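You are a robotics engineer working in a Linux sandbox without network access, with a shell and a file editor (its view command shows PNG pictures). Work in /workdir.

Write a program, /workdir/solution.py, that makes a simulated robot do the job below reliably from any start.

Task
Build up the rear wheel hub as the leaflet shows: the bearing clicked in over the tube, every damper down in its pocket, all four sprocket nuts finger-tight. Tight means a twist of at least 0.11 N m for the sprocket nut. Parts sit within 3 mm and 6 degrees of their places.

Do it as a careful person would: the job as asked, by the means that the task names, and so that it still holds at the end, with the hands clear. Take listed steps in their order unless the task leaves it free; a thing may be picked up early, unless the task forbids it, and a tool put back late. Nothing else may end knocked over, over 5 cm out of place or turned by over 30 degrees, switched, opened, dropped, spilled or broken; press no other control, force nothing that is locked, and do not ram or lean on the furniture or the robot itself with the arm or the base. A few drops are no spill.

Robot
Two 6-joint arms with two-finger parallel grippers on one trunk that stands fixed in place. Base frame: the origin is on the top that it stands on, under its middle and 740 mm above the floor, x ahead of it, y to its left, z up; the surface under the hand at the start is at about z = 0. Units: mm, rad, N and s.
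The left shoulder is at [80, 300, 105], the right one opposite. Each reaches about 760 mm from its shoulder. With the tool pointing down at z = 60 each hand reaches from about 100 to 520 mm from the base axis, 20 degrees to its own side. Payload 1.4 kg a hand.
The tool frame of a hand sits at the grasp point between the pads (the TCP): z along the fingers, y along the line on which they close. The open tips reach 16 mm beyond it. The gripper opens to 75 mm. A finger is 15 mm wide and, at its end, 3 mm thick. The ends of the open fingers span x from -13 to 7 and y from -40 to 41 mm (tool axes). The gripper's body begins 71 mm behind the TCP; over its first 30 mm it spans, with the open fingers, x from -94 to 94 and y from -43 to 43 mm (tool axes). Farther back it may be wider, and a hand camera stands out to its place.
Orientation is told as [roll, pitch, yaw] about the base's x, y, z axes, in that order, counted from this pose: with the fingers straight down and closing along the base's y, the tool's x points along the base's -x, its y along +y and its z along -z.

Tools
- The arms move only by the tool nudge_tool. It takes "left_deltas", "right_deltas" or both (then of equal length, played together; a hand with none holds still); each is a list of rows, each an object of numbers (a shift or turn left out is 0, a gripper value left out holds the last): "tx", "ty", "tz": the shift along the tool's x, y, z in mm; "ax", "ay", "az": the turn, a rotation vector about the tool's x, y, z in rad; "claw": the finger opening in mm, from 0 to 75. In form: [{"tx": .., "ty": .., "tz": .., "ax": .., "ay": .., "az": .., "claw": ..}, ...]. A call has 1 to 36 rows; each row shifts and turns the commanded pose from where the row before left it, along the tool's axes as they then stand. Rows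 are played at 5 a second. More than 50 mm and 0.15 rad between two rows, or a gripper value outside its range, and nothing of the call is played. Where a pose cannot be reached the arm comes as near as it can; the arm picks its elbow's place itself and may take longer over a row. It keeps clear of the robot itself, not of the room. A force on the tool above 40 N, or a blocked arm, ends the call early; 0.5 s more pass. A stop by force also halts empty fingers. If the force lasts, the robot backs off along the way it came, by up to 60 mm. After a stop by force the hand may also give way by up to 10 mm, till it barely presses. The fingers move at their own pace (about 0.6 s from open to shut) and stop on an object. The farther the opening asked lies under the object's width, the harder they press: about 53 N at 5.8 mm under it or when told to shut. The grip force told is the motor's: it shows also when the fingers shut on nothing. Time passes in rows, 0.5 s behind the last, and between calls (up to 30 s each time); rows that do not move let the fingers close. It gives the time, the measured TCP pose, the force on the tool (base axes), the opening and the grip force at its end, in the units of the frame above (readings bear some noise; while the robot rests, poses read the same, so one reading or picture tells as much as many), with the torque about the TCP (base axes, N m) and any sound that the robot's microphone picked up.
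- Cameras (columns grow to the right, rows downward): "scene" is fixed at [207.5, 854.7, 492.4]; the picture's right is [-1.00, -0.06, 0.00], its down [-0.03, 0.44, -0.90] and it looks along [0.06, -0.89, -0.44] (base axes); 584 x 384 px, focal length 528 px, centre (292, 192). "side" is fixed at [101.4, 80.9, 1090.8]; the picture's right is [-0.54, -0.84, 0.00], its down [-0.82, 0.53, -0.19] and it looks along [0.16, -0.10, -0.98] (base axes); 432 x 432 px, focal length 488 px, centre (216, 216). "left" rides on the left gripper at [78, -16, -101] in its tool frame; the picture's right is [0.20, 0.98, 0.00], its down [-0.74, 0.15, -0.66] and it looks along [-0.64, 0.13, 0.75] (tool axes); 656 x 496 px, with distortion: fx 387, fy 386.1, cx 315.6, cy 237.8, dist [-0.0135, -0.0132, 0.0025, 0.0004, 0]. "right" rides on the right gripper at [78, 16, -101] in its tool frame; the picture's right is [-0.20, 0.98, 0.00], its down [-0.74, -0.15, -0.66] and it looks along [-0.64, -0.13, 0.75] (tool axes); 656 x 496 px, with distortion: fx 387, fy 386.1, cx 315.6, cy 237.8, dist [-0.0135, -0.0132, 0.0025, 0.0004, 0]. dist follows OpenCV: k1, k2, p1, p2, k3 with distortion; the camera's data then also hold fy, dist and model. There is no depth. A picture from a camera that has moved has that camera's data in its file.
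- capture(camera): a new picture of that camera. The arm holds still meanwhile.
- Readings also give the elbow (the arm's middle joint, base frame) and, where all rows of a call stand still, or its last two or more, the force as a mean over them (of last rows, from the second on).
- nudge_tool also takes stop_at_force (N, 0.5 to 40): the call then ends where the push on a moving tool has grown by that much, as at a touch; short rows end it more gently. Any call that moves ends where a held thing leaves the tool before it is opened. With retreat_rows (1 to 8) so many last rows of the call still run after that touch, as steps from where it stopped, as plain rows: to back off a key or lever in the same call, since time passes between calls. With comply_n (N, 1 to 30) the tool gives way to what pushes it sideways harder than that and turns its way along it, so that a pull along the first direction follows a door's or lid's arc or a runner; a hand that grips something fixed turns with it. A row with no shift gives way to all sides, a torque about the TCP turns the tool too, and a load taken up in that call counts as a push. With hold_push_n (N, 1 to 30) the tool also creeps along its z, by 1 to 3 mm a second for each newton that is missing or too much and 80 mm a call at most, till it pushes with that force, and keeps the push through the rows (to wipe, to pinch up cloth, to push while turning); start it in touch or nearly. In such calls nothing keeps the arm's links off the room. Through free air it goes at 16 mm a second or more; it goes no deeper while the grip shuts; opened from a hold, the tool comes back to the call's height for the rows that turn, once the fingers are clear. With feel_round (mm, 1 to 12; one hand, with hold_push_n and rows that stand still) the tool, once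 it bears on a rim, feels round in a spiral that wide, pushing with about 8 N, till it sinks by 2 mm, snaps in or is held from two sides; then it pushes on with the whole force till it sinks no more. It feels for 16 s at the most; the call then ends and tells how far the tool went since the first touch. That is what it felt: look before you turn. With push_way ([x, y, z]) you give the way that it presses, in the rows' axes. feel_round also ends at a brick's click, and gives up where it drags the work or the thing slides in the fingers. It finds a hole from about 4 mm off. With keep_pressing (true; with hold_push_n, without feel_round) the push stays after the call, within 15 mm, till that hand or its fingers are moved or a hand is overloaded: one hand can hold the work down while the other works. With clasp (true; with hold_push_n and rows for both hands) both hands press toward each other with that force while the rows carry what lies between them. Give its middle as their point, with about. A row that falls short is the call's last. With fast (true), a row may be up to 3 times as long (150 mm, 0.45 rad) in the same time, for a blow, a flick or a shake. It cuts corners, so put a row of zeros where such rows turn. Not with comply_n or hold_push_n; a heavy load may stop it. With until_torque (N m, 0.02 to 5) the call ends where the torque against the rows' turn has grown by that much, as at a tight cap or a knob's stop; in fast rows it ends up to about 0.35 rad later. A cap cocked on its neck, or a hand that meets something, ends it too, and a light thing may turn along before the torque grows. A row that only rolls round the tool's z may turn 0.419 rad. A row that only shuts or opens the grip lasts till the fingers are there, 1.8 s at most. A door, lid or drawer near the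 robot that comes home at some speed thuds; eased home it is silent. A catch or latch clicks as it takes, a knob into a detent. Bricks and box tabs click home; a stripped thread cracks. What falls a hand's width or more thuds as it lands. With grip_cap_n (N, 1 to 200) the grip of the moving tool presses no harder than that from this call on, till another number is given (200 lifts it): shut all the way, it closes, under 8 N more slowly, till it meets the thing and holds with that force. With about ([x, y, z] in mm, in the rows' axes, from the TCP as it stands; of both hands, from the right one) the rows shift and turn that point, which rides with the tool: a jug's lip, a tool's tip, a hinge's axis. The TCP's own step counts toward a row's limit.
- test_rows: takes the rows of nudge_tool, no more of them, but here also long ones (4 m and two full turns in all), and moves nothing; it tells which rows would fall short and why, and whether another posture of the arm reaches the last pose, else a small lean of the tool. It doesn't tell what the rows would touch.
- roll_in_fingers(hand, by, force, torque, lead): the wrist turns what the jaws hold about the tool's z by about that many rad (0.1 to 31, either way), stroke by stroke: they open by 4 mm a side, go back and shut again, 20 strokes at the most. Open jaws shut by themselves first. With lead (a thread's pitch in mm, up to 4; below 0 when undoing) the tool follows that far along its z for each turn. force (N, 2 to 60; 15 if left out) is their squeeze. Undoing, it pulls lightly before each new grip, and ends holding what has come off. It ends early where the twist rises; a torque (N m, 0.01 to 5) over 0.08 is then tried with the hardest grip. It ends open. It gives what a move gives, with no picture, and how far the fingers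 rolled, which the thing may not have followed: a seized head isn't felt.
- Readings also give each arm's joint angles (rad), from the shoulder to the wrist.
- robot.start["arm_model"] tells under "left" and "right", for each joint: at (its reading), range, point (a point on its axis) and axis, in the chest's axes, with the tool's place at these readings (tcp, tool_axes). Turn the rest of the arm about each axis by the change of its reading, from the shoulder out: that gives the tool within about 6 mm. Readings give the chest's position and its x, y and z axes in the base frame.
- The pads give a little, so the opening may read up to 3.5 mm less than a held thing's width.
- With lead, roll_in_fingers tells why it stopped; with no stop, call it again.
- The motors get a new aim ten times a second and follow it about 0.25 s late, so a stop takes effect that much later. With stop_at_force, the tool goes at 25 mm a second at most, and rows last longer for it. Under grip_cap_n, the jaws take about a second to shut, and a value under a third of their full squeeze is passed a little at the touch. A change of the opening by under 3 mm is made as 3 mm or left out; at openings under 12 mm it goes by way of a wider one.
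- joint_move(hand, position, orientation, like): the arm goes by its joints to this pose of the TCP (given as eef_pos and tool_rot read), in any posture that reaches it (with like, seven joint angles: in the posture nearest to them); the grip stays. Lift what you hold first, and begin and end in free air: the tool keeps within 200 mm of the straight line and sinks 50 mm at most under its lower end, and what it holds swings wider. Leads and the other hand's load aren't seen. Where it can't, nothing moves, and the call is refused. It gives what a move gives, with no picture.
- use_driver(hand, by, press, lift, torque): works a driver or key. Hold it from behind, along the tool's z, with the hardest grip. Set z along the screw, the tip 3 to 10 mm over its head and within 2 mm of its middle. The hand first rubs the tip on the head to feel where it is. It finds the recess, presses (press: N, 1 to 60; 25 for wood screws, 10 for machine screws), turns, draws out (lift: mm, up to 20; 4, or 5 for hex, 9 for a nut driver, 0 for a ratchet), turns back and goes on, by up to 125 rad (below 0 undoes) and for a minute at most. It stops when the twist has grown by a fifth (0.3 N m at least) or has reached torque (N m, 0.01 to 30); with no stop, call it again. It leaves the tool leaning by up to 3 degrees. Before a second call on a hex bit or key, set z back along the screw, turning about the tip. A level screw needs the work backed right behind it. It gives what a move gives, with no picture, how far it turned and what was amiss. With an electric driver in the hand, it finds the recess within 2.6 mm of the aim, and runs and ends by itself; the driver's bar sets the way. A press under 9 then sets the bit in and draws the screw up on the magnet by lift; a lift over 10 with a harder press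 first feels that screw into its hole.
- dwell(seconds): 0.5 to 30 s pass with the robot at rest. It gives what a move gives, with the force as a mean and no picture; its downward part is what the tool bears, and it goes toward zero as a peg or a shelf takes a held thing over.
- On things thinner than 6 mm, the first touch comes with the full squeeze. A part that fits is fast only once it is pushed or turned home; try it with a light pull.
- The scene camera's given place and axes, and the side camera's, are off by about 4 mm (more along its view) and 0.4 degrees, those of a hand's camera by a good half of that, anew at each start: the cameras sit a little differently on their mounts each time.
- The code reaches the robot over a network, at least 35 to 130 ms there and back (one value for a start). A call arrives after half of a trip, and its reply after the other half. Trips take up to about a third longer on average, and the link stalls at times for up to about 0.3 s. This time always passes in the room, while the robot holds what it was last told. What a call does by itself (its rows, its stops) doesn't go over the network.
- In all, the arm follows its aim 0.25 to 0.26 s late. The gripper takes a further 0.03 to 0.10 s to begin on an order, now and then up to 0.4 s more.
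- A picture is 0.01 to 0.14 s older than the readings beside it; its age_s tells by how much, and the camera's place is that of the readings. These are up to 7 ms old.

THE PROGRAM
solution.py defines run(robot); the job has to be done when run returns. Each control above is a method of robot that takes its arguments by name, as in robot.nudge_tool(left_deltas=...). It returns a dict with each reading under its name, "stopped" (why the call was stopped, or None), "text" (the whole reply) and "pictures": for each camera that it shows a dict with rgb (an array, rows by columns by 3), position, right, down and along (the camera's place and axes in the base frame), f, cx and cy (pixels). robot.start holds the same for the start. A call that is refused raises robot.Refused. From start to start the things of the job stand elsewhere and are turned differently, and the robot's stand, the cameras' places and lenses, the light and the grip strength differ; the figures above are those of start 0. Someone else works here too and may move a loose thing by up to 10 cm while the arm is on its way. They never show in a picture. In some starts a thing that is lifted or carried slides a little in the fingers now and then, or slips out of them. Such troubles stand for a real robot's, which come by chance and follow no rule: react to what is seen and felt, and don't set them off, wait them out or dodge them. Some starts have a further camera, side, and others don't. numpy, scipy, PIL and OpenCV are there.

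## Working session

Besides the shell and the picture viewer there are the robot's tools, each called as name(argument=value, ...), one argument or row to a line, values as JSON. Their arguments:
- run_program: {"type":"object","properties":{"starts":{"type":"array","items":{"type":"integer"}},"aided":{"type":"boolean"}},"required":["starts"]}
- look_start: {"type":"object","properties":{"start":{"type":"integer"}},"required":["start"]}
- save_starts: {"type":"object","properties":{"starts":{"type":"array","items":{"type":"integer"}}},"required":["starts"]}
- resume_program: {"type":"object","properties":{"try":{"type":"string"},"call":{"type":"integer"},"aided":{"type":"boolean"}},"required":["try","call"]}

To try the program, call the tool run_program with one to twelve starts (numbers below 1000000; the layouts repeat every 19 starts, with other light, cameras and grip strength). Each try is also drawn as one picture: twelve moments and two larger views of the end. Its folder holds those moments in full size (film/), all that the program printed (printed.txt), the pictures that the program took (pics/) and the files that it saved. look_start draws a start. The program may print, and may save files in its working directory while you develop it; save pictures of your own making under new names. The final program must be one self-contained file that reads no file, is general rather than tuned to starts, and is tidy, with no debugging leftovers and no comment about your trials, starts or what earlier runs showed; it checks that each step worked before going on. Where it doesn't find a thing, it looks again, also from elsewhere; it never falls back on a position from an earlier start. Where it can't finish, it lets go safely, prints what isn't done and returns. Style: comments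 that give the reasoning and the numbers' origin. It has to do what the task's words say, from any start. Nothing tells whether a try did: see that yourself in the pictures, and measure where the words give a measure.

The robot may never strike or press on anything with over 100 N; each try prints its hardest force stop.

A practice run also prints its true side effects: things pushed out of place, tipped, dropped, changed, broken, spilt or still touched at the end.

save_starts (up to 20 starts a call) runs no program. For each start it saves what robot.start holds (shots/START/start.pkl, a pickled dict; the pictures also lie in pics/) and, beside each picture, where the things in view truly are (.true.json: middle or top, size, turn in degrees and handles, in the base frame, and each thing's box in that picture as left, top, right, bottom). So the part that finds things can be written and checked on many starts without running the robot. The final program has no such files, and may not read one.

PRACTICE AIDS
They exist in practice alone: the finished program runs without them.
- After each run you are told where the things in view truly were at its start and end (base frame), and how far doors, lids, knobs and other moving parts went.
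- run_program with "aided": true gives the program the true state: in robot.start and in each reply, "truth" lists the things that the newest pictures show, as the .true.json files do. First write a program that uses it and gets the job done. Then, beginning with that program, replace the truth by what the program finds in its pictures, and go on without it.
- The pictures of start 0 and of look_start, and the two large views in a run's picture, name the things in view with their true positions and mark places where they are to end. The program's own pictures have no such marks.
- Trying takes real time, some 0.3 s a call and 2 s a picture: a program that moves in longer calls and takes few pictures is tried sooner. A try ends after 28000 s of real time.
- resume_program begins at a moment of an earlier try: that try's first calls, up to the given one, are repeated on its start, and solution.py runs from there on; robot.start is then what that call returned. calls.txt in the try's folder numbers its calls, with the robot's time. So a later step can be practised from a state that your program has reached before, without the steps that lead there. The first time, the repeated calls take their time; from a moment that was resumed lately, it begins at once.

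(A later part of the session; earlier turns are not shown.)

```bash
cd /workdir; cat src/65_plans.py
```

```text
# ---------------------------------------------------------------- how to hold a part, and where it goes

class Grip:
    """A way to hold a part, in the part's frame.

    The fingers close on point, along the y axis turned by yaw, and their tips reach overlap beyond it.
    The tool leans by lean about that closing line. slack is how much wider than width they come down.
    """

    def __init__(self, point, yaw, overlap, lean, width, slack=12.0, cost=0.0):
        self.lean, self.width, self.opening = lean * DEG, width, min(width + slack, OPEN)
        self.closing = turn(Z, yaw * DEG)[:3, 1]
        self.cost = cost + (lean / 16) ** 2
        # The pad's middle moves toward -x as the fin widens.
        self.pad = np.array([0.5 - 0.3 * overlap, 0, TIP - overlap])
        self.tool = shift(*point) @ turn(Z, yaw * DEG) @ TOOL_DOWN @ turn(Y, self.lean) @ shift(*-self.pad)

    def as_held(self, hold):
        """The grip as it has turned out."""
        grip = copy.copy(self)
        grip.tool = inverse(hold)
        return grip


def leans(most, step=8):
    return range(-most, most + 1, step)


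def damper_grips(height, overlap, leans):
    """Across one block from its inner face to its rim, or along it from the slot to its end."""
    across = [Grip((37.9, 12.8 * side, height), 103 * side + half, overlap, lean, 31.7)
              for side in (1, -1) for half in (0, 180) for lean in leans]
    along = [Grip((41.5, 21.5 * side, height), half, overlap, lean, 31.0, 7.0, 1.5)
             for side in (1, -1) for half in (0, 180) for lean in leans]
    return across + along


# Grips that leave a part's lower end free to enter its seat.
FINE_GRIPS = {
    TUBE: [Grip((0, 0, 38), 0, 5, lean, 19.0) for lean in leans(24)],
    BEARING: [Grip((0, 0, 10), 0, 2.5, lean, 36.6) for lean in leans(16)],
    DAMPER: damper_grips(15, 4, leans(24)),
    CARRIER: [Grip((0, 0, 30), 0, 4, lean, 50.0) for lean in leans(16, 4)],
    # Through two neighbouring lightening holes, whose nearest edges are 44.6 mm apart; less deep where it lies flat.
    SPROCKET: [Grip((24.05, 24.05, 3), 45 + half, overlap, lean, 48.0, 15.0, cost)
               for overlap, cost in ((2.5, 0), (1.3, 6)) for half in (0, 180) for lean in leans(8, 4)],
    # Leaning back brings the wrist over the nut, so that it can turn farther at a long reach.
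    NUT: [Grip((0, 0, 8.5), 0, 4, lean, 12.8) for lean in range(-20, 1, 4)],
    COLLAR: [Grip((0, 0, 20), 0, 4, lean, 21.7) for lean in leans(24)],
}
# Grips from any side, to shift a part or to stand it up.
ANY_LEAN = range(-180, 180, 6)
ROUGH_GRIPS = {
    TUBE: [Grip((0, 0, 28), 0, 3.5, lean, 19.0) for lean in ANY_LEAN],
    BEARING: [Grip((0, 0, 6), 0, 2.5, lean, 36.6) for lean in ANY_LEAN],
    DAMPER: damper_grips(11, 4, range(-180, 180, 15)),
    NUT: [Grip((0, 0, 7.5), yaw, 2, lean, width) for yaw, width in ((0, 12.8), (30, 14.7)) for lean in ANY_LEAN],
    COLLAR: [Grip((0, 0, 14), 0, 3.5, lean, 21.7) for lean in ANY_LEAN],
}
# From how many degrees of tilt a part that is let go rights itself: about half the angle at which it would tip.
RIGHTS_ITSELF = {TUBE: 10, COLLAR: 20, BEARING: 40, DAMPER: 30, NUT: 40}
HOVER = 42.0  # how far back along the tool a part is looked at before it is taken
OVER_MOUTH = 8.0  # how far above its seat's mouth a part has to go straight


def all_round(count):
    return turn(Z, np.arange(count) * 2 * np.pi / count)


def symmetries(kind):
    turns = all_round(kind.folds or 24)
    return np.vstack([turns, turns @ shift(z=kind.height) @ ON_HEAD]) if kind in (TUBE, BEARING, COLLAR) else turns


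def fingertips_on(point, opening, halves=(0,)):
    return [Grip(point, half, 0, lean, opening, 0) for half in halves for lean in leans(12, 4)]


class Seat:
    """Where a kind of part goes, in the frame of the base that takes it.

    mouths:  its poses as it is about to enter; any free one will do. depth: how far it then goes down.
    entry:   how far the fingers bring it. enough: how far it must be seen to be in before they let go.
    twist:   by how many degrees it may be turned to find its way.
    presses: ways to set the fingertips on its top.
    """

    def __init__(self, mouths, depth, entry, enough, twist=0, presses=()):
        self.mouths, self.depth, self.entry, self.enough = mouths, depth, entry, enough
        self.twist, self.presses = twist * DEG, presses


SEATS = {
    TUBE: Seat(shift(z=SEAT_FLOOR) @ all_round(24), 44.3, 20, 14, 18, fingertips_on((0, 0, 44), 12)),
    BEARING: Seat(shift(z=BOSS_TOP) @ all_round(24), 9.7, 8, 4, 18, fingertips_on((0, 0, 12), 24)),
    DAMPER: Seat(shift(z=HUB_HEIGHT) @ all_round(4), 22, 8, 5, 2, fingertips_on((39, 0, 20), 26, (0, 180))),
    CARRIER: Seat(shift(z=POCKET_FLOOR + 20) @ all_round(4), 14, 15, 11, 3, fingertips_on((0, 0, CARRIER_BOSS), 38)),
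    SPROCKET: Seat(shift(z=STUD_TOP) @ all_round(4), STUD_TOP - CARRIER_DISC, 17, 13, 1.5, fingertips_on((0, 0, 6), 60)),
    NUT: Seat(shift(*STUDS.T) @ shift(z=STUD_TOP), STUD_TOP - SPROCKET_TOP, 6, 12),
    COLLAR: Seat(shift(z=CARRIER_BOSS + 0.2) @ all_round(24), 12.2, 12, 8.5, 18, fingertips_on((0, 0, 24), 13)),
}
TURN_STEPS = np.arange(120) * 3 * DEG


def able_turns(arm, grip, pose, heights, room):
    """For each of TURN_STEPS, whether the arm can hold a nut turned clockwise by it from a pose."""
    tools = shift(z=np.array(heights)[:, None]) @ pose @ turn(Z, -TURN_STEPS) @ grip.tool
    return joint_room(arm.joints_for(tools)).min(0) > room


class Plan:
    """An arm takes a part with a grip, and brings it to end: a mouth in the base's frame, or a pose on the table."""

    def __init__(self, cost, part, arm, grip, symmetry, end, seats):
        self.cost, self.part, self.arm, self.grip, self.symmetry, self.end, self.seats = cost, part, arm, grip, symmetry, end, seats
        self.seat = SEATS[part.kind]


def cheapest(plans):
    return min((plan for plan in plans if np.isfinite(plan.cost)), key=lambda plan: plan.cost, default=None)


class Planner:
    def __init__(self, room, arms):
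        self.room, self.arms = room, arms
        self.failures = Counter()  # by arm and grip, so that another is tried

    def ease(self, arm, stages, opening, part):
        """A cost for passing through tool poses (stages, options): infinite if out of reach or too near a thing."""
        costs = np.full(stages.shape[1], np.inf)
        # Steeper than 70 degrees the gripper's body would meet the table anyway.
        able = np.flatnonzero(stages[0, :, 2, 2] < -0.34)
        if len(able):
            q = arm.joints_for(stages[:, able])
            room = joint_room(q).min(0)
            able, q, room = able[room > 0.04], q[:, room > 0.04], room[room > 0.04]
        if len(able):
            gaps = self.room.clearance(arm, q, opening, [part])
            cost = 0.1 / room + 2 / np.maximum(gaps[0], 0.1) + 8 / np.maximum(gaps[-1], 0.1) + 0.05 * q[0, :, 5] ** 2
            costs[able] = np.where(gaps.min(0) > 0.8, cost, np.inf)
        return costs

    def taking(self, arm, grip, poses, part):
        tools = poses @ grip.tool
        costs = self.ease(arm, tools @ shift(z=[[0], [-12], [-HOVER]]), grip.opening, part)
        # Fingers that close on a slope shove the part before they hold it.
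        return costs + 3 * tools[:, 2, 1] ** 2 + 2 * tools[:, 2, 0] ** 2 + 1.5 * self.failures[arm, grip]

    def seating(self, arm, grip, part):
        """The easiest free mouth for a part that is held so: (cost, its pose in the base's frame)."""
        seat, base, strokes = SEATS[part.kind], self.room.base.pose, 0.0
        filled = [thing.middle[:2] for thing in self.room.assembly if thing.kind is part.kind]
        mouths = np.array([mouth for mouth in seat.mouths if all(
            np.linalg.norm(apply(base @ mouth, part.kind.middle)[:2] - other) > 20 for other in filled)])
        if part.kind is NUT:
            # A nut starts where the longest clockwise stroke does.
            able = np.array([able_turns(arm, grip, base @ mouth, (-seat.depth, OVER_MOUTH), 0.05) for mouth in mouths])
            steps = np.arange(len(TURN_STEPS))
            runs = np.cumprod(able[:, (steps[:, None] + steps) % len(steps)], axis=2).sum(2)
            mouths = mouths @ turn(Z, -TURN_STEPS[runs.argmax(1)] - 9 * DEG)
            spans = runs.max(1) * TURN_STEPS[1]
            strokes = np.where(spans > 90 * DEG, 16 / np.maximum(spans, 1) - 4, np.inf)
        tools = shift(z=[[-seat.enough], [OVER_MOUTH]]) @ base @ mouths @ grip.tool
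        costs = self.ease(arm, tools, grip.width + 5, part) + grip.cost + strokes
        return costs.min(), mouths[costs.argmin()]

    def direct(self, part):
        """The best plan that brings a part to its seat in one go, or None."""
        plans, turns = [], symmetries(part.kind)
        for arm in self.arms:
            for grip in FINE_GRIPS[part.kind]:
                cost, mouth = self.seating(arm, grip, part)
                if np.isfinite(cost):
                    costs = self.taking(arm, grip, part.pose @ turns, part) + cost
                    plans.append(Plan(costs.min(), part, arm, grip, turns[costs.argmin()], mouth, True))
        return cheapest(plans)

    def relayed(self, part):
        """The best plan that puts a part down elsewhere, more upright or within reach of the other arm, or None."""
        turns, takes = symmetries(part.kind), []
        for arm in self.arms:
            own = []
            for grip in FINE_GRIPS[part.kind] + ROUGH_GRIPS.get(part.kind, []):
                costs = self.taking(arm, grip, part.pose @ turns, part)
                own.append(Plan(costs.min() + 0.15 * grip.cost, part, arm, grip, turns[costs.argmin()], None, False))
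            takes += [plan for plan in sorted(own, key=lambda plan: plan.cost)[:4] if np.isfinite(plan.cost)]
        return self.putting(part, takes)

    def free_spots(self, part):
        """Level places between the arms with room for a hand around the part, the roomiest first."""
        spots, board = np.array([[x, y, 0.0] for x in range(150, 461, 20) for y in range(-260, 341, 20)]), self.room.board
        radius = np.linalg.norm(part.kind.points[:, :2] - part.kind.middle[:2], axis=1).max()
        outside = beyond_board(board, spots)
        spots[:, 2] = np.where(outside < 0, BOARD_TOP, 0)
        free = np.minimum(self.room.gaps(spots + [0, 0, 8], [part, board], -100), np.abs(outside) + 18) - radius
        merit = np.minimum(free, 45) - 0.08 * np.max([np.linalg.norm(spots - arm_base(side), axis=1) for side in (1, -1)], 0)
        chosen = []
        for spot in spots[[k for k in np.argsort(-merit) if free[k] > (26 if part.kind in RESTS else 8)]]:
            if all(np.linalg.norm(spot - other) > 50 for other in chosen):
                chosen.append(spot)
        return chosen[:8]

    def putting(self, part, takes):
        """The best of these ways to take a part, with the place to put it down from which it gets on best."""
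        kind, yaws, plans = part.kind, all_round(24), []
        seatings = [(self.seating(arm, grip, part)[0], arm, grip) for arm in self.arms for grip in FINE_GRIPS[kind]]
        seatings = [one for one in sorted(seatings, key=lambda one: one[0])[:8] if np.isfinite(one[0])]
        # A part that can't be brought upright at once is laid on its side, and stood up in a second go.
        tilts = [*range(0, RIGHTS_ITSELF.get(kind, 0) + 1, 10), *([90, 100] if kind in RESTS else [])]
        for spot in self.free_spots(part) if takes else []:
            upright = np.array([set_on(kind, yaw, *spot) for yaw in yaws])
            onward = np.min([self.taking(arm, grip, upright, part) + cost for cost, arm, grip in seatings] + [np.full(24, 30.0)], 0)
            if kind.folds != 1:
                onward[:] = np.sort(onward)[4]
            for take in takes:
                for tilt in tilts:
                    attitudes = yaws @ turn(take.grip.closing, -np.sign(take.grip.lean) * tilt * DEG)
                    ends = np.array([set_on(kind, attitude, *spot) for attitude in attitudes])
                    costs = self.ease(take.arm, shift(z=[[0.5], [25]]) @ ends @ take.grip.tool, take.grip.opening, part) + onward
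                    if np.isfinite(costs.min()):
                        cost = take.cost + costs.min() + tilt / 5
                        plans.append(Plan(cost, part, take.arm, take.grip, take.symmetry, ends[costs.argmin()], False))
                        break
        return cheapest(plans)

    def pressing(self, plan):
        """The easiest way to set the fingertips on a part that is home. Its end is that pose of the part."""
        part, plans = plan.part, []
        homes = shift(z=-plan.seat.depth) @ plan.end @ all_round(part.kind.folds or 24)
        for arm in self.arms:
            for grip in plan.seat.presses:
                costs = self.ease(arm, shift(z=[[4], [22]]) @ self.room.base.pose @ homes @ grip.tool, grip.opening, part)
                # A leaning fingertip touches with a corner, off the part's middle.
                cost = costs.min() + 8 * grip.cost + (arm is not plan.arm) + self.failures[arm, grip]
                plans.append(Plan(cost, part, arm, grip, np.eye(4), homes[costs.argmin()], True))
        return cheapest(plans)
```

```bash
cd /workdir; cat src/70_hands.py; cat dev/record.py; cat build.py; cat lib.py
```

```text
# ---------------------------------------------------------------- going about and looking

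# Joint angles of the right arm from which its camera covers its half of the table; mirrored for the left.
SURVEY = np.array([[-0.1, -0.2, 1.76, 1.4, -0.42, 1.86], [0.12, -0.46, 1.98, 1.41, -0.45, 1.93],
                   [0.06, -0.33, 1.89, 1.41, 0.46, -1.03], [0.64, 0.39, 1.14, 1.12, 0.47, -1.77],
                   [0.71, 0.24, 1.29, 1.32, 0.45, -1.88], [0.0, -0.74, 1.97, 1.41, 0.17, -1.19],
                   [-0.35, -0.55, 2.02, 1.41, 0.46, -1.76]])
PARK = np.array([-0.35, -0.55, 1.9, 1.4, 0, 0])
LOOKOUT_RANGE = [-0.9, -0.8, 0.6, 0.8, -0.6, -1.95], [1.3, 0.9, 2.3, 1.47, 0.6, 1.95]
CELLS = np.array([[x, y, BOARD_TOP] for x in range(130, 551, 35) for y in range(-520, 521, 40)])  # the table within reach
FLEX = 0.3  # the joints give 2.2 N/mm and the links 7 N/mm: for each mm of lag that is read, the links bend by this


class Stuck(Exception):
    """The job can't be finished."""


def own(arm, q):
    return q * [-arm.side, 1, 1, 1, -arm.side, -arm.side]


def in_axes(pose, spread):
    """The covariance in world axes of six deviations about and along a pose's own axes."""
    axes = np.kron(np.eye(2), pose[:3, :3])
    return axes @ np.diag(np.square(spread)) @ axes.T


def closeness(eyes, points):
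    """From 0 to 1. A nut is plain to see from within 260 mm and 40 degrees of straight above."""
    distance = np.linalg.norm(points - eyes, axis=-1)
    return np.minimum(1, 260 / distance) ** 3 * np.minimum(1, (eyes - points)[..., 2] / distance / 0.75) ** 2


def sharpness(view, points):
    """How well a view shows each point and 20 mm around it, from 0 to 1."""
    return view.shows(points[:, None] + ring_points(20, 0, 6)).mean(1) ** 2 * closeness(place(view.pose), points)


class Eyes:
    """Knows what is where, and keeps that up to date."""

    def __init__(self, robot):
        self.room, self.arms = Room(), [Arm(robot, "right"), Arm(robot, "left")]
        self.samples = {}  # a view of each arm with its fingers open
        self.lost = []  # things that weren't where they were expected
        self.ghosts = []  # parts that seemed to be there from afar, and weren't from near

    # ---- going about

    def travel(self, arm, goal, opening=None):
        for other in self.arms:
            if other is not arm:
                self.park(other)
        self.go(arm, goal, opening)

    def go(self, arm, goal, opening=None):
        for corners in self.room.routes(arm, goal, max(arm.opening, opening or 0)):
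            path = np.vstack([arm.goal, arm.filled(corners), goal])
            arm.trim = np.zeros(6)
            if arm.can_play(path):
                arm.play(path, None if opening is None else {max(0, len(path) - 4): opening})
                return
        raise Trouble("the %s hand has no clear way" % arm.name)

    def park(self, arm):
        if np.abs(arm.goal - own(arm, PARK)).max() > 0.05:
            self.go(arm, own(arm, PARK))

    # ---- finding things

    def survey(self, wanted):
        """Calibrates both arms, and finds everything. Until then the hands stay over 150 mm up."""
        room, views = self.room, []
        for arm in self.arms:
            arm.play(arm.filled([own(arm, PARK)]), {0: OPEN})
        for swing in (0.0, 0.12, -0.12):
            for arm in self.arms:
                for q in own(arm, SURVEY + [swing, 0, 0, 0, 0, 0]):
                    arm.play(arm.filled([q]))
                    views.append(arm.look())
                arm.play(arm.filled([own(arm, PARK)]))
                arm.fingers, self.samples[arm] = find_fingers(arm, [view.picture for view in views[-len(SURVEY):]]), views[-1]
            landmarks = calibrate(Calibration(self.arms), views)
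            if len(landmarks) == 4:
                break
        else:
            raise Stuck("the board, the hub, the carrier and the sprocket aren't all to be seen")
        room.board, room.base, room.mat = landmarks[BOARD], landmarks[HUB], landmarks[HUB].pose
        room.assembly.append(room.base)
        room.things += landmarks.values()
        leaflet = find_leaflet([view.behind(room.screens()) for view in views], room.board)
        bars = Thing(BARS, shift(*place(landmarks[SPROCKET].pose)[:2], BOARD_TOP) @ turn(Z, yaw_of(room.board.pose)))
        room.things += [bars, leaflet] if leaflet else [bars]
        wanted = [kind for kind in wanted if kind in RESTS]
        room.things += find_parts(views, views, room.board, room.mat, room.screens(), wanted)
        note([(thing.kind.name, thing.middle.round(), int(tilt_of(thing.pose) / DEG)) for thing in room.things])
        self.seek(list((Counter(wanted) - Counter(thing.kind for thing in room.things)).elements()), views=views)

    def look_out(self, points, need, screens):
        """Takes a free hand to where its camera shows the most of the points that need a look."""
        options = []
        for arm in (arm for arm in self.arms if not arm.held):
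            q = own(arm, self.room.chance.uniform(*LOOKOUT_RANGE, (5000, 6)))
            tools = arm.tool_at(q)
            # 105 mm clears what else lies about the table.
            q = q[(tools[:, 2, 3] > 105) & (tools[:, 2, 3] < 240) & (tools[:, 2, 2] < -0.65) & (tools[:, 0, 3] > 120)]
            cameras = arm.camera_at(q)
            x, y, z = np.moveaxis(apply(inverse(cameras), points), -1, 0)
            merit = ((np.abs(x) < 0.65 * z) & (np.abs(y + 0.2 * z) < 0.3 * z)) * closeness(place(cameras)[:, None], points) @ need
            q = q[np.argsort(-merit)[:60]]
            for joints in q[self.room.clearance(arm, q, OPEN) > 25][:20]:
                options.append((sharpness(self.samples[arm].taken_from(joints).behind(screens), points) @ need, arm, joints))
        for _, arm, joints in sorted(options, key=lambda option: -option[0])[:6]:
            try:
                self.travel(arm, joints, OPEN)
                return arm.look()
            except Trouble:
                if arm.reply["stopped"]:
                    raise
        raise Trouble("there is no place to look from")

    def look_at(self, point):
        """A view of a point on the assembly, from where a hand is if that will do."""
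        for arm in self.arms:
            view = self.samples[arm].taken_from(arm.joints).behind([])
            if arm.opening > 70 and view.framed(view.pixels(point[None]))[0] and np.linalg.norm(place(view.pose) - point) < 250:
                return arm.look()
        return self.look_out(point[None], np.ones(1), self.room.screens(*self.room.assembly))

    def seek(self, wanted, near=None, views=()):
        """Looks from ever new places until a thing of each wanted kind is found, first around a point."""
        room, wanted, views = self.room, list(wanted), list(views)
        need = np.ones(len(CELLS)) if near is None else 0.02 + np.exp(-(np.linalg.norm((CELLS - near)[:, :2], axis=1) / 110) ** 2)
        base_lost = room.base.kind in wanted
        for view in views if wanted else []:
            need *= 1 - 0.8 * sharpness(view.behind(room.screens()), CELLS)
        for _ in range(22):
            if not wanted:
                break
            known = room.screens(*(room.assembly if base_lost else []))
            view = self.look_out(CELLS, need, known).behind(known)
            views.append(view)
            need *= 1 - 0.85 * sharpness(view, CELLS)
            levels = [room.base.level] if base_lost else [BOARD_TOP, FEET[SPROCKET], 0.0]
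            found = [big_thing_in(view, kind, levels) for kind in wanted if kind not in RESTS]
            # One miss from near may be the near view's fault; two at one place aren't.
            ghosts = [ghost for ghost in self.ghosts if sum(np.linalg.norm(ghost.middle - other.middle) < 12 for other in self.ghosts) > 1]
            small = [kind for kind in wanted if kind in RESTS]
            found += find_parts([view], views[-6:], room.board, room.mat, known + ghosts, small, True) if small else []
            note("  seek", [kind.name for kind in wanted], view.arm.name, place(view.pose).round(), [(one.kind.name, one.middle.round(), int(tilt_of(one.pose) / DEG)) for one in found if one])
            note("view", view, *[one for one in found if one])
            for thing in filter(None, found):
                wanted.remove(thing.kind)
                if thing.kind is room.base.kind:
                    room.move_assembly(aligned(thing.kind, thing.pose, room.base.pose))
                else:
                    room.things.append(thing)

    def lose(self, thing, why):
        """Marks a thing to be sought, and gives the step up for now."""
        self.lost.append(thing)
        if thing is not self.room.base:
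            self.room.things.remove(thing)
        raise Trouble("the %s %s" % (thing.kind.name, why))

    # ---- seeing from near

    def see_part(self, part, view):
        """Brings a loose part's pose up to date."""
        kind, shape = part.kind, part.kind.shape
        view.behind(self.room.screens(part))
        if kind in RESTS:
            yaws = (0, -20, 20) if kind is NUT else (0,)
            poses = [slid(shape, about(part.middle, turn(Z, yaw * DEG)) @ part.pose, view, 14, 1.5)[1] for yaw in yaws]
            may_lean = kind in (BEARING, DAMPER) and abs(beyond_board(self.room.board, part.middle)) < 30
            sightings = [Sighting(kind, pose, flat, [view]) for pose in poses for flat in {part.flat, part.flat and not may_lean}]
            seen = max(sightings, key=lambda one: one.score * (1.15 if one.flat else 1))
            note("  see", kind.name, round(seen.score), round(seen.contrast, 2), seen.sure, seen.flat, difference(seen.pose, part.pose) * [57, 57, 57, 1, 1, 1], "z", seen.pose[2, 3])
            note("view", view, seen)
            if not seen.sure:
                self.ghosts.append(part)
                self.lose(part, "isn't where it was")
            part.pose, part.flat = seen.pose, seen.flat
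            # The picture tells a part's distance badly; one that leans off the board still has its foot on the table.
            lowest, ray = apply(part.pose, kind.points)[:, 2].min(), part.middle - place(view.pose)
            if not part.flat and abs(lowest) < 4:
                part.pose = shift(*-0.7 * lowest * ray / ray[2]) @ part.pose
        else:
            expected, give = (levelled(part.pose, part.level), 0.003) if part.flat else (part.pose, 0.05)
            fit = Fit(shape, slid(shape, part.pose, view, 14, 1.5)[1], [view], [give, give, 0.05, 5, 5, 1.5], (4, 3, 2, 2), expected)
            note("  see", kind.name, fit.share, fit.count, difference(fit.pose, part.pose) * [57, 57, 57, 1, 1, 1])
            note("view", view, Thing(kind, fit.pose))
            if fit.share < 0.55:
                self.lose(part, "isn't where it was")
            part.pose = fit.pose

    def see_held(self, plan, view):
        """Brings the pose of the part in the fingers up to date. It may have tipped about the pads, or slid."""
        arm, part, shape = plan.arm, plan.part, plan.part.kind.shape
        view.behind(self.room.assembly)

        def fitted(tips, reach, spread):
            poses = [view.tool @ about(plan.grip.pad, turn(Y, tip * DEG)) @ arm.hold for tip in tips]
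            starts = [slid(shape, pose, view, reach, reach / 16 + 0.5, level=False)[1] for pose in poses]
            return likeliest(shape, starts, view, in_axes(view.tool, spread), poses)

        fit = fitted([0], 8, [0.02, 0.05, 0.05, 2, 0.6, 0.7])
        if fit.contrast < 0.62 or fit.share < 0.5:
            wide = fitted([0, -5, 5, -10, 10, -17, 17, -26, 26], 24, [0.05, 0.08, 0.1, 3, 1, 2.5])
            note("  wide", round(fit.share, 2), round(fit.score), round(fit.contrast, 2), "->", round(wide.share, 2), round(wide.score), round(wide.contrast, 2))
            fit = wide if wide.score > 1.2 * fit.score + 10 else fit
        note("  held", part.kind.name, round(fit.share, 2), round(fit.score), round(fit.contrast, 2), difference(inverse(view.tool) @ fit.pose, arm.hold) * [57, 57, 57, 1, 1, 1], arm.opening)
        note("view", view, Thing(part.kind, fit.pose))
        if fit.contrast < 0.42:
            raise Trouble("the %s doesn't show in the fingers" % part.kind.name)
        part.pose, arm.hold = fit.pose, rigid(inverse(view.tool) @ fit.pose)

    def fit_base(self, view, flex=0.0):
        """Where the base shows. flex: how far the arm is bent up by a touch, which its readings don't tell."""
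        room, base = self.room, self.room.base
        view.behind(room.screens(*room.assembly[:room.assembly.index(base) + 1]))
        expected = shift(z=-flex) @ levelled(base.pose, base.level)
        give = 0.003 + 0.008 * abs(flex)
        for reach in (8, 24):
            start = slid(base.kind.shape, shift(z=-flex) @ base.pose, view, reach, reach / 16 + 0.5)[1]
            fit = Fit(base.kind.shape, start, [view], [give, give, 0.03, 3, 3, 0.7 + abs(flex)], (4, 3, 2, 2), expected)
            note("  base", base.kind.name, round(fit.share, 2), round(fit.count), difference(fit.pose, levelled(base.pose, base.level)) * [57, 57, 57, 1, 1, 1])
            if fit.share > 0.5 and fit.count > 12:
                note("view", view, Thing(base.kind, fit.pose))
                return fit.pose
        note("view", view, Thing(base.kind, fit.pose))
        self.lose(base, "isn't where it was")

    def see_base(self, view):
        self.room.move_assembly(self.fit_base(view))

    def see_seated(self, plan):
        """Finds a part in its seat: how far above home it stands, and its tilt. Both are None if it doesn't show."""
        part, seat, shape = plan.part, plan.seat, plan.part.kind.shape
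        view = self.look_at(apply(self.room.base.pose @ plan.end, part.kind.middle * [1, 1, 0]))
        self.see_base(view)
        view.behind(self.room.screens(part))
        home = self.room.base.pose @ shift(z=-seat.depth) @ plan.end
        fit = likeliest(shape, list(shift(z=np.arange(0, seat.depth + 1, 2.5)) @ home), view, [0.02, 0.02, 0.03, 0.6, 0.6, 2])
        if fit.contrast < 0.6 or fit.share < 0.55:
            middle = apply(home, part.kind.middle)
            cocked = [slid(shape, shift(z=high) @ about(middle, turn(axis, tilt * DEG)) @ home, view, 8, 1.5)[1]
                      for high in (0.3 * seat.depth, 0.7 * seat.depth) for tilt in (8, 18) for axis in ring_points(1, 0, 8)]
            free = likeliest(shape, cocked, view, [0.1, 0.1, 0.05, 2, 2, 3])
            note("  cocked?", round(fit.share, 2), round(fit.score), round(fit.contrast, 2), "->", round(free.share, 2), round(free.score), round(free.contrast, 2))
            fit = free if free.score > 1.3 * fit.score + 15 else fit
        high, tilt = (apply(fit.pose, part.kind.middle) - apply(home, part.kind.middle))[2], tilt_of(inverse(home) @ fit.pose)
        note("  seated", part.kind.name, round(fit.share, 2), round(fit.score), round(fit.contrast, 2), "high", float(high), "tilt", float(tilt / DEG), difference(fit.pose, home)[3:5])
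        note("view", view, Thing(part.kind, fit.pose))
        if fit.contrast < 0.5:
            return None, None
        part.pose = fit.pose
        return high, tilt

    def nut_depth(self, plan, guess):
        """How far a nut has gone down its stud, or None. On the stud's axis the picture tells it to 0.2 mm."""
        view = plan.arm.look()
        self.see_base(view)
        mouth = self.room.base.pose @ plan.end
        poses = [mouth @ shift(z=-guess - more) @ turn(Z, yaw * DEG) for more in (-2, -0.7, 0.7, 2) for yaw in (0, 20, 40)]
        fit = likeliest(NUT.shape, poses, view.behind([]), [0.01, 0.01, 0.2, 0.2, 0.2, 1.5])
        depth = place(mouth)[2] - place(fit.pose)[2]
        note("  nut depth", float(depth), "guess", float(guess), round(fit.share, 2), round(fit.contrast, 2), plan.arm.opening, plan.arm.twist)
        note("view", view, Thing(NUT, fit.pose))
        return depth if fit.share > 0.5 else None


# ---- development only: records every call and reply
import pickle as _pickle, sys as _sys, time as _time, traceback as _traceback, io as _io, os as _os
_run = run
class _Recorder:
    def __init__(s, robot):
        s.robot, s.Refused, s.start = robot, robot.Refused, robot.start
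        s.file = open('calls.pkl', 'wb'); s.n = 0; s.dump('start', {}, robot.start)
    def dump(s, name, kw, r):
        if isinstance(r, dict) and r.get('pictures'):
            r = dict(r, pictures={k: dict(p, rgb=cv2.imencode('.png', p['rgb'])[1]) for k, p in r['pictures'].items() if k in ('left', 'right')})
        _pickle.dump((name, kw, r), s.file); s.file.flush()
    def __getattr__(s, name):
        def call(**kw):
            s.n += 1
            try: r = getattr(s.robot, name)(**kw)
            except s.Refused as e:
                s.dump(name, kw, 'REFUSED ' + str(e)); raise
            s.dump(name, kw, r)
            extra = [l for l in r['text'].split('\n') if l and not l.startswith(('left_', 'right_', 'chest', 'time_s', 'every row', 'left joints', 'right joints'))]
            if extra and name not in ('capture',): note('    >', name, ' / '.join(extra)[:400])
            return r
        return call
class _P(_pickle.Pickler):
    def persistent_id(s, o):
        if isinstance(o, Kind): return ('kind', o.name)
        if isinstance(o, Seat): return ('seat', [k.name for k, v in SEATS.items() if v is o][0])
        if type(o).__name__ in ('_Recorder', 'Replay'): return ('robot', 0)
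        if isinstance(o, type) and globals().get(o.__name__) is o and o.__module__ == Kind.__module__: return ('class', o.__name__)
        if isinstance(o, HandView):
            return ('view', o.arm.name, o.joints, o.finger_solids, dict(o.picture, rgb=cv2.imencode('.png', o.picture['rgb'])[1].tobytes()), id(o))
def _save(job, name):
    with open(name + '.ck', 'wb') as f: _P(f).dump((_rec.n, job.__dict__))
    note('checkpoint', name)
def _load(path, robot, cls):
    views = {}
    class U(_pickle.Unpickler):
        def persistent_load(s, p):
            if p[0] == 'kind': return globals()[p[1].upper()]
            if p[0] == 'robot': return robot
            if p[0] == 'seat': return SEATS[globals()[p[1].upper()]]
            if p[0] == 'class': return globals()[p[1]]
            if p[5] not in views:
                v = HandView.__new__(HandView); pic = dict(p[4], rgb=cv2.imdecode(np.frombuffer(p[4]['rgb'], np.uint8), 1))
                View.__init__(v, pic, None); v.arm, v.joints, v.finger_solids, v.picture = p[1], p[2], p[3], pic; views[p[5]] = v
            return views[p[5]]
    n, d = U(open(path, 'rb')).load(); job = cls.__new__(cls); job.__dict__.update(d)
    if robot is not None: robot.n = n
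    for v in views.values(): v.arm = [a for a in job.arms if a.name == v.arm][0]; v.behind([])
    return job
_shots = {}
def _view(view, *things):
    sc = 2; key = _rec.n
    im = _shots.get(key)
    if im is None: _shots.clear(); im = _shots[key] = cv2.resize(view.rgb[:, :, ::-1], None, fx=sc, fy=sc, interpolation=cv2.INTER_CUBIC)
    for thing in things:
        E = carried(thing.pose, view.edges_of(thing.kind.shape, thing.pose))
        for u in (view.pixels(E[:, :3]) + .5) * sc - .5 if len(E) else []:
            cv2.circle(im, (int(u[0] * 16), int(u[1] * 16)), 14, (0, 0, 255) if thing.kind in RESTS else (0, 255, 0), -1, cv2.LINE_AA, 4)
    cv2.imwrite('o%04d.jpg' % key, im[:780][::-1, ::-1], [cv2.IMWRITE_JPEG_QUALITY, 80])
def run(robot):
    global note, _rec
    _rec = rec = _Recorder(robot); log = open('log.txt', 'w'); t0 = _time.time()
    np.set_printoptions(suppress=True, linewidth=250, precision=2, legacy='1.25')
    def note(*a):
        if str(a[0]) == 'view': return _view(*a[1:])
        if str(a[0]) == 'save': return _save(*a[1:])
        print('[%d %ds]' % (rec.n, _time.time() - t0), *[round(x, 2) if isinstance(x, float) else x for x in a], file=log, flush=True)
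    try: _run(rec)
    except Exception:
        note(_traceback.format_exc()); print(_traceback.format_exc()[-120:])
    note('end')
import glob,sys,re
parts=[open(f).read().rstrip('\n') for f in sorted(glob.glob('/workdir/src/[0-9]*.py'))]
s='\n\n\n'.join(parts)+'\n'
if 'final' in sys.argv:
    s=re.sub(r'(?m)^ *note\(.*\)\n','',s)
else:
    for f in sys.argv[1:]: s+='\n\n'+open(f).read()
    s+=open('/workdir/dev/record.py').read()
open('/workdir/solution.py','w').write(s)
compile(s,'solution.py','exec')
# dev: loads all src parts into this namespace
import glob,pickle,json,time
for _f in sorted(glob.glob('/workdir/src/[1-9]*.py')): exec(compile(open(_f).read(),_f,'exec'))
np.set_printoptions(suppress=True,linewidth=200,precision=2)
from mont import mont
def tool_of(p,R):
    T=shift(*p); T[:3,:3]=R; return T
def dots(v,edges,sc=2,col=(0,255,0),im=None,gm=1):
    if im is None: im=cv2.resize((255*(v.rgb[:,:,::-1]/255)**gm).astype(np.uint8),None,fx=sc,fy=sc,interpolation=cv2.INTER_CUBIC)
    if len(edges):
      for u in (v.pixels(edges[:,:3])+.5)*sc-.5:
        if abs(u).max()<5000: cv2.circle(im,(int(round(u[0]*16)),int(round(u[1]*16))),12,col,-1,cv2.LINE_AA,4)
    return im
def overlay(v,shape,pose,sc=2,col=(0,255,0),im=None,gm=1): return dots(v,carried(pose,v.edges_of(shape,pose)),sc,col,im,gm)
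def around(v,im,p,sc,half):
    u=(v.pixels(np.array(p,float))*sc).astype(int); h=int(half*sc); b=cv2.copyMakeBorder(im,3000,3000,3000,3000,0) if (u<h).any() or u[0]+h>im.shape[1] or u[1]+h>im.shape[0] else None
    if b is not None: u=np.clip(u,-2000,3000)+3000; im=b
    return im[u[1]-h:u[1]+h,u[0]-h:u[0]+h].copy()
def shape_ba(make,g0,items,spread,reaches,gsd):
    """items: list of [views, pose, expected]; refines shared shape parameters g and poses"""
    g=np.array(g0,float); P6=np.diag(np.array(spread,float)**-2.)
    for reach in reaches:
        H=np.diag(np.array(gsd,float)**-2.); b=H@(g-g0); keep=[]; shares=[]
        for it in items:
            views,pose,exp=it[:3]; A=P6.copy(); bx=P6@difference(pose,exp); B=np.zeros((6,len(g)))
            for v in views:
                full=make(g,v); eye=apply(inverse(pose),place(v.pose)); E=v.edges_of(full,pose)
                if len(E)<3: continue
                d=np.linalg.norm(E[:,None,:3]-full.edges[None,:,:3],axis=2) if len(full.inner)==0 else np.linalg.norm(E[:,None,:3]-np.vstack([full.edges,full.inner])[None,:,:3],axis=2)
                idx=d.argmin(1); ok=d.min(1)<1e-6; E=E[ok]; idx=idx[ok]
                px,n,found=v.match(carried(pose,E),reach); f=Fit.__new__(Fit); f.pose=pose
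                e,J=f.linearised(v,E[found,:3],px[found],n[found]); w=1/(1+(e/max(.5,reach/4))**2); shares.append(np.exp(-e**2).sum()/len(E))
                Jg=[]
                for j in range(len(g)):
                    s2=make(g+np.eye(len(g))[j]*.01,v); Jg.append((f.linearised(v,np.vstack([s2.edges,s2.inner])[idx][found,:3],px[found],n[found])[0]-e)/.01)
                Jg=np.array(Jg).T; A+=J.T@(J*w[:,None]); bx+=J.T@(w*e); B+=J.T@(Jg*w[:,None]); H+=Jg.T@(Jg*w[:,None]); b+=Jg.T@(w*e)
            Ai=np.linalg.inv(A); H-=B.T@Ai@B; b-=B.T@Ai@bx; keep.append((Ai,B,bx))
        dg=-np.linalg.solve(H,b); g=g+dg
        for it,(Ai,B,bx) in zip(items,keep): it[1]=moved(it[1],-Ai@(bx+B@dg))
    print('share',np.mean(shares).round(2),np.min(shares).round(2),g)
    return g
def load_calls(folder):
    out=[]; f=open(f'/workdir/runs/{folder}/calls.pkl','rb')
    while True:
        try: n,kw,r=pickle.load(f)
        except EOFError: return out
        if isinstance(r,dict) and r.get('pictures'):
            for p in r['pictures'].values(): p['rgb']=cv2.imdecode(p['rgb'],1)
        out.append((n,kw,r))
class EndOfReplay(BaseException): pass
class Replay:
    """plays back a recorded run; strict=False ignores differing arguments"""
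    class Refused(Exception): pass
    def __init__(s,folder,strict=False):
        s.calls=load_calls(folder); s.start=s.calls[0][2]; s.n=0; s.strict=strict
    def __getattr__(s,name):
        def call(**kw):
            if s.n+1>=len(s.calls) or s.calls[s.n+1][0]!=name: raise EndOfReplay(s.n)
            s.n+=1; r=s.calls[s.n][2]
            if isinstance(r,str): raise s.Refused(r)
            return r
        return call
def survey_views(folder):
    R=Replay(folder); arms={k:Arm(R,k) for k in ('left','right')}; views=[]; truth={}
    for n,kw,r in R.calls:
        for t in (r.get('truth') or []) if isinstance(r,dict) else []: truth[(t['name'],tuple(t['centre']))]=t
        if n=='capture':
            a=arms[kw['camera']]; R.calls[R.n+1:R.n+1]=[]; p=r['pictures'][a.name]
            a.joints=backward(a.side,camera_pose(p)@inverse(a.mount)); views.append(HandView(a,p))
    return R,list(arms.values()),views,list(truth.values())
def note(*a): print(*a)
NAMES={'black rubber damper':'damper','sprocket nut':'nut','long distance tube':'tube','sprocket carrier':'carrier','gold sprocket':'sprocket','short black axle collar':'collar','orange wheel bearing':'bearing','rear wheel hub':'hub','hub parts board':'board'}
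def calibrated(s):
    R,arms,views,truth=survey_views(f'007_start{s}')
    A,P=pickle.load(open(f'/workdir/runs/007_start{s}/cal.pkl','rb'))
    for a,(e,f) in zip(arms,A): a.errors,a.fingers=e,f
    L={k:Thing(k,P[k.name]) for k in (BOARD,HUB,CARRIER,SPROCKET)}
    b=[t for t in truth if 'board' in t['name']][0]['centre']; W=L[BOARD].pose@shift(-b[0],-b[1],0)
    T=[(NAMES[t['name']],apply(W,t['centre']),t) for t in truth if NAMES.get(t['name']) in ('damper','nut','tube','collar','bearing')]
    for v in views: v.behind([L[HUB],L[CARRIER],L[SPROCKET]])
    return arms,views,L,T,W
def bench_for(s):
    """room with the parts found in a recorded survey (cached)"""
    import os
    arms,views,L,T,W=calibrated(s); board=L[BOARD]; room=Room()
    room.things+=[board,L[HUB],L[CARRIER],L[SPROCKET],find_leaflet(views,board)]
    f=f'/workdir/runs/007_start{s}/parts.pkl'
    if not os.path.exists(f):
        F=find_parts(views,views,board,L[HUB].pose,room.besides(board),[TUBE,BEARING,COLLAR]+[DAMPER,NUT]*4)
        pickle.dump([(p.kind.name,p.pose) for p in F],open(f,'wb'))
    K={k.name:k for k in RESTS}; parts=[Thing(K[n],p) for n,p in pickle.load(open(f,'rb'))]
    room.things+=parts; room.board,room.base,room.assembly=board,L[HUB],[L[HUB]]
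    room.things.append(Thing(BARS,shift(*place(L[SPROCKET].pose)[:2],BOARD_TOP)))
    return arms,room,L,parts
_note=note
exec(open('/workdir/dev/record.py').read())
def ck(path,cls=None): return _load('/workdir/runs/'+path+'.ck',None,cls or Job)
def recorded(folder,want=lambda d:True):
    """(record, View) for the views that collect.py stored"""
    C=load_calls(folder); D=pickle.load(open(f'/workdir/runs/{folder}/views.pkl','rb')); K={k.name:k for k in (*RESTS,HUB,CARRIER,SPROCKET,WHEEL,BOARD,BARS,LEAFLET,STAND)}
    for d in D:
        if want(d):
            v=View(C[d['n']][2]['pictures'][d['arm']],d['cam'],[(finger_solids(d['opening']),d['tool'])]); v.tool=d['tool']; d['K']=K[d['kind']]; d['things']=[Thing(K[n],p) for n,p in d['others']]
            yield d,v
```

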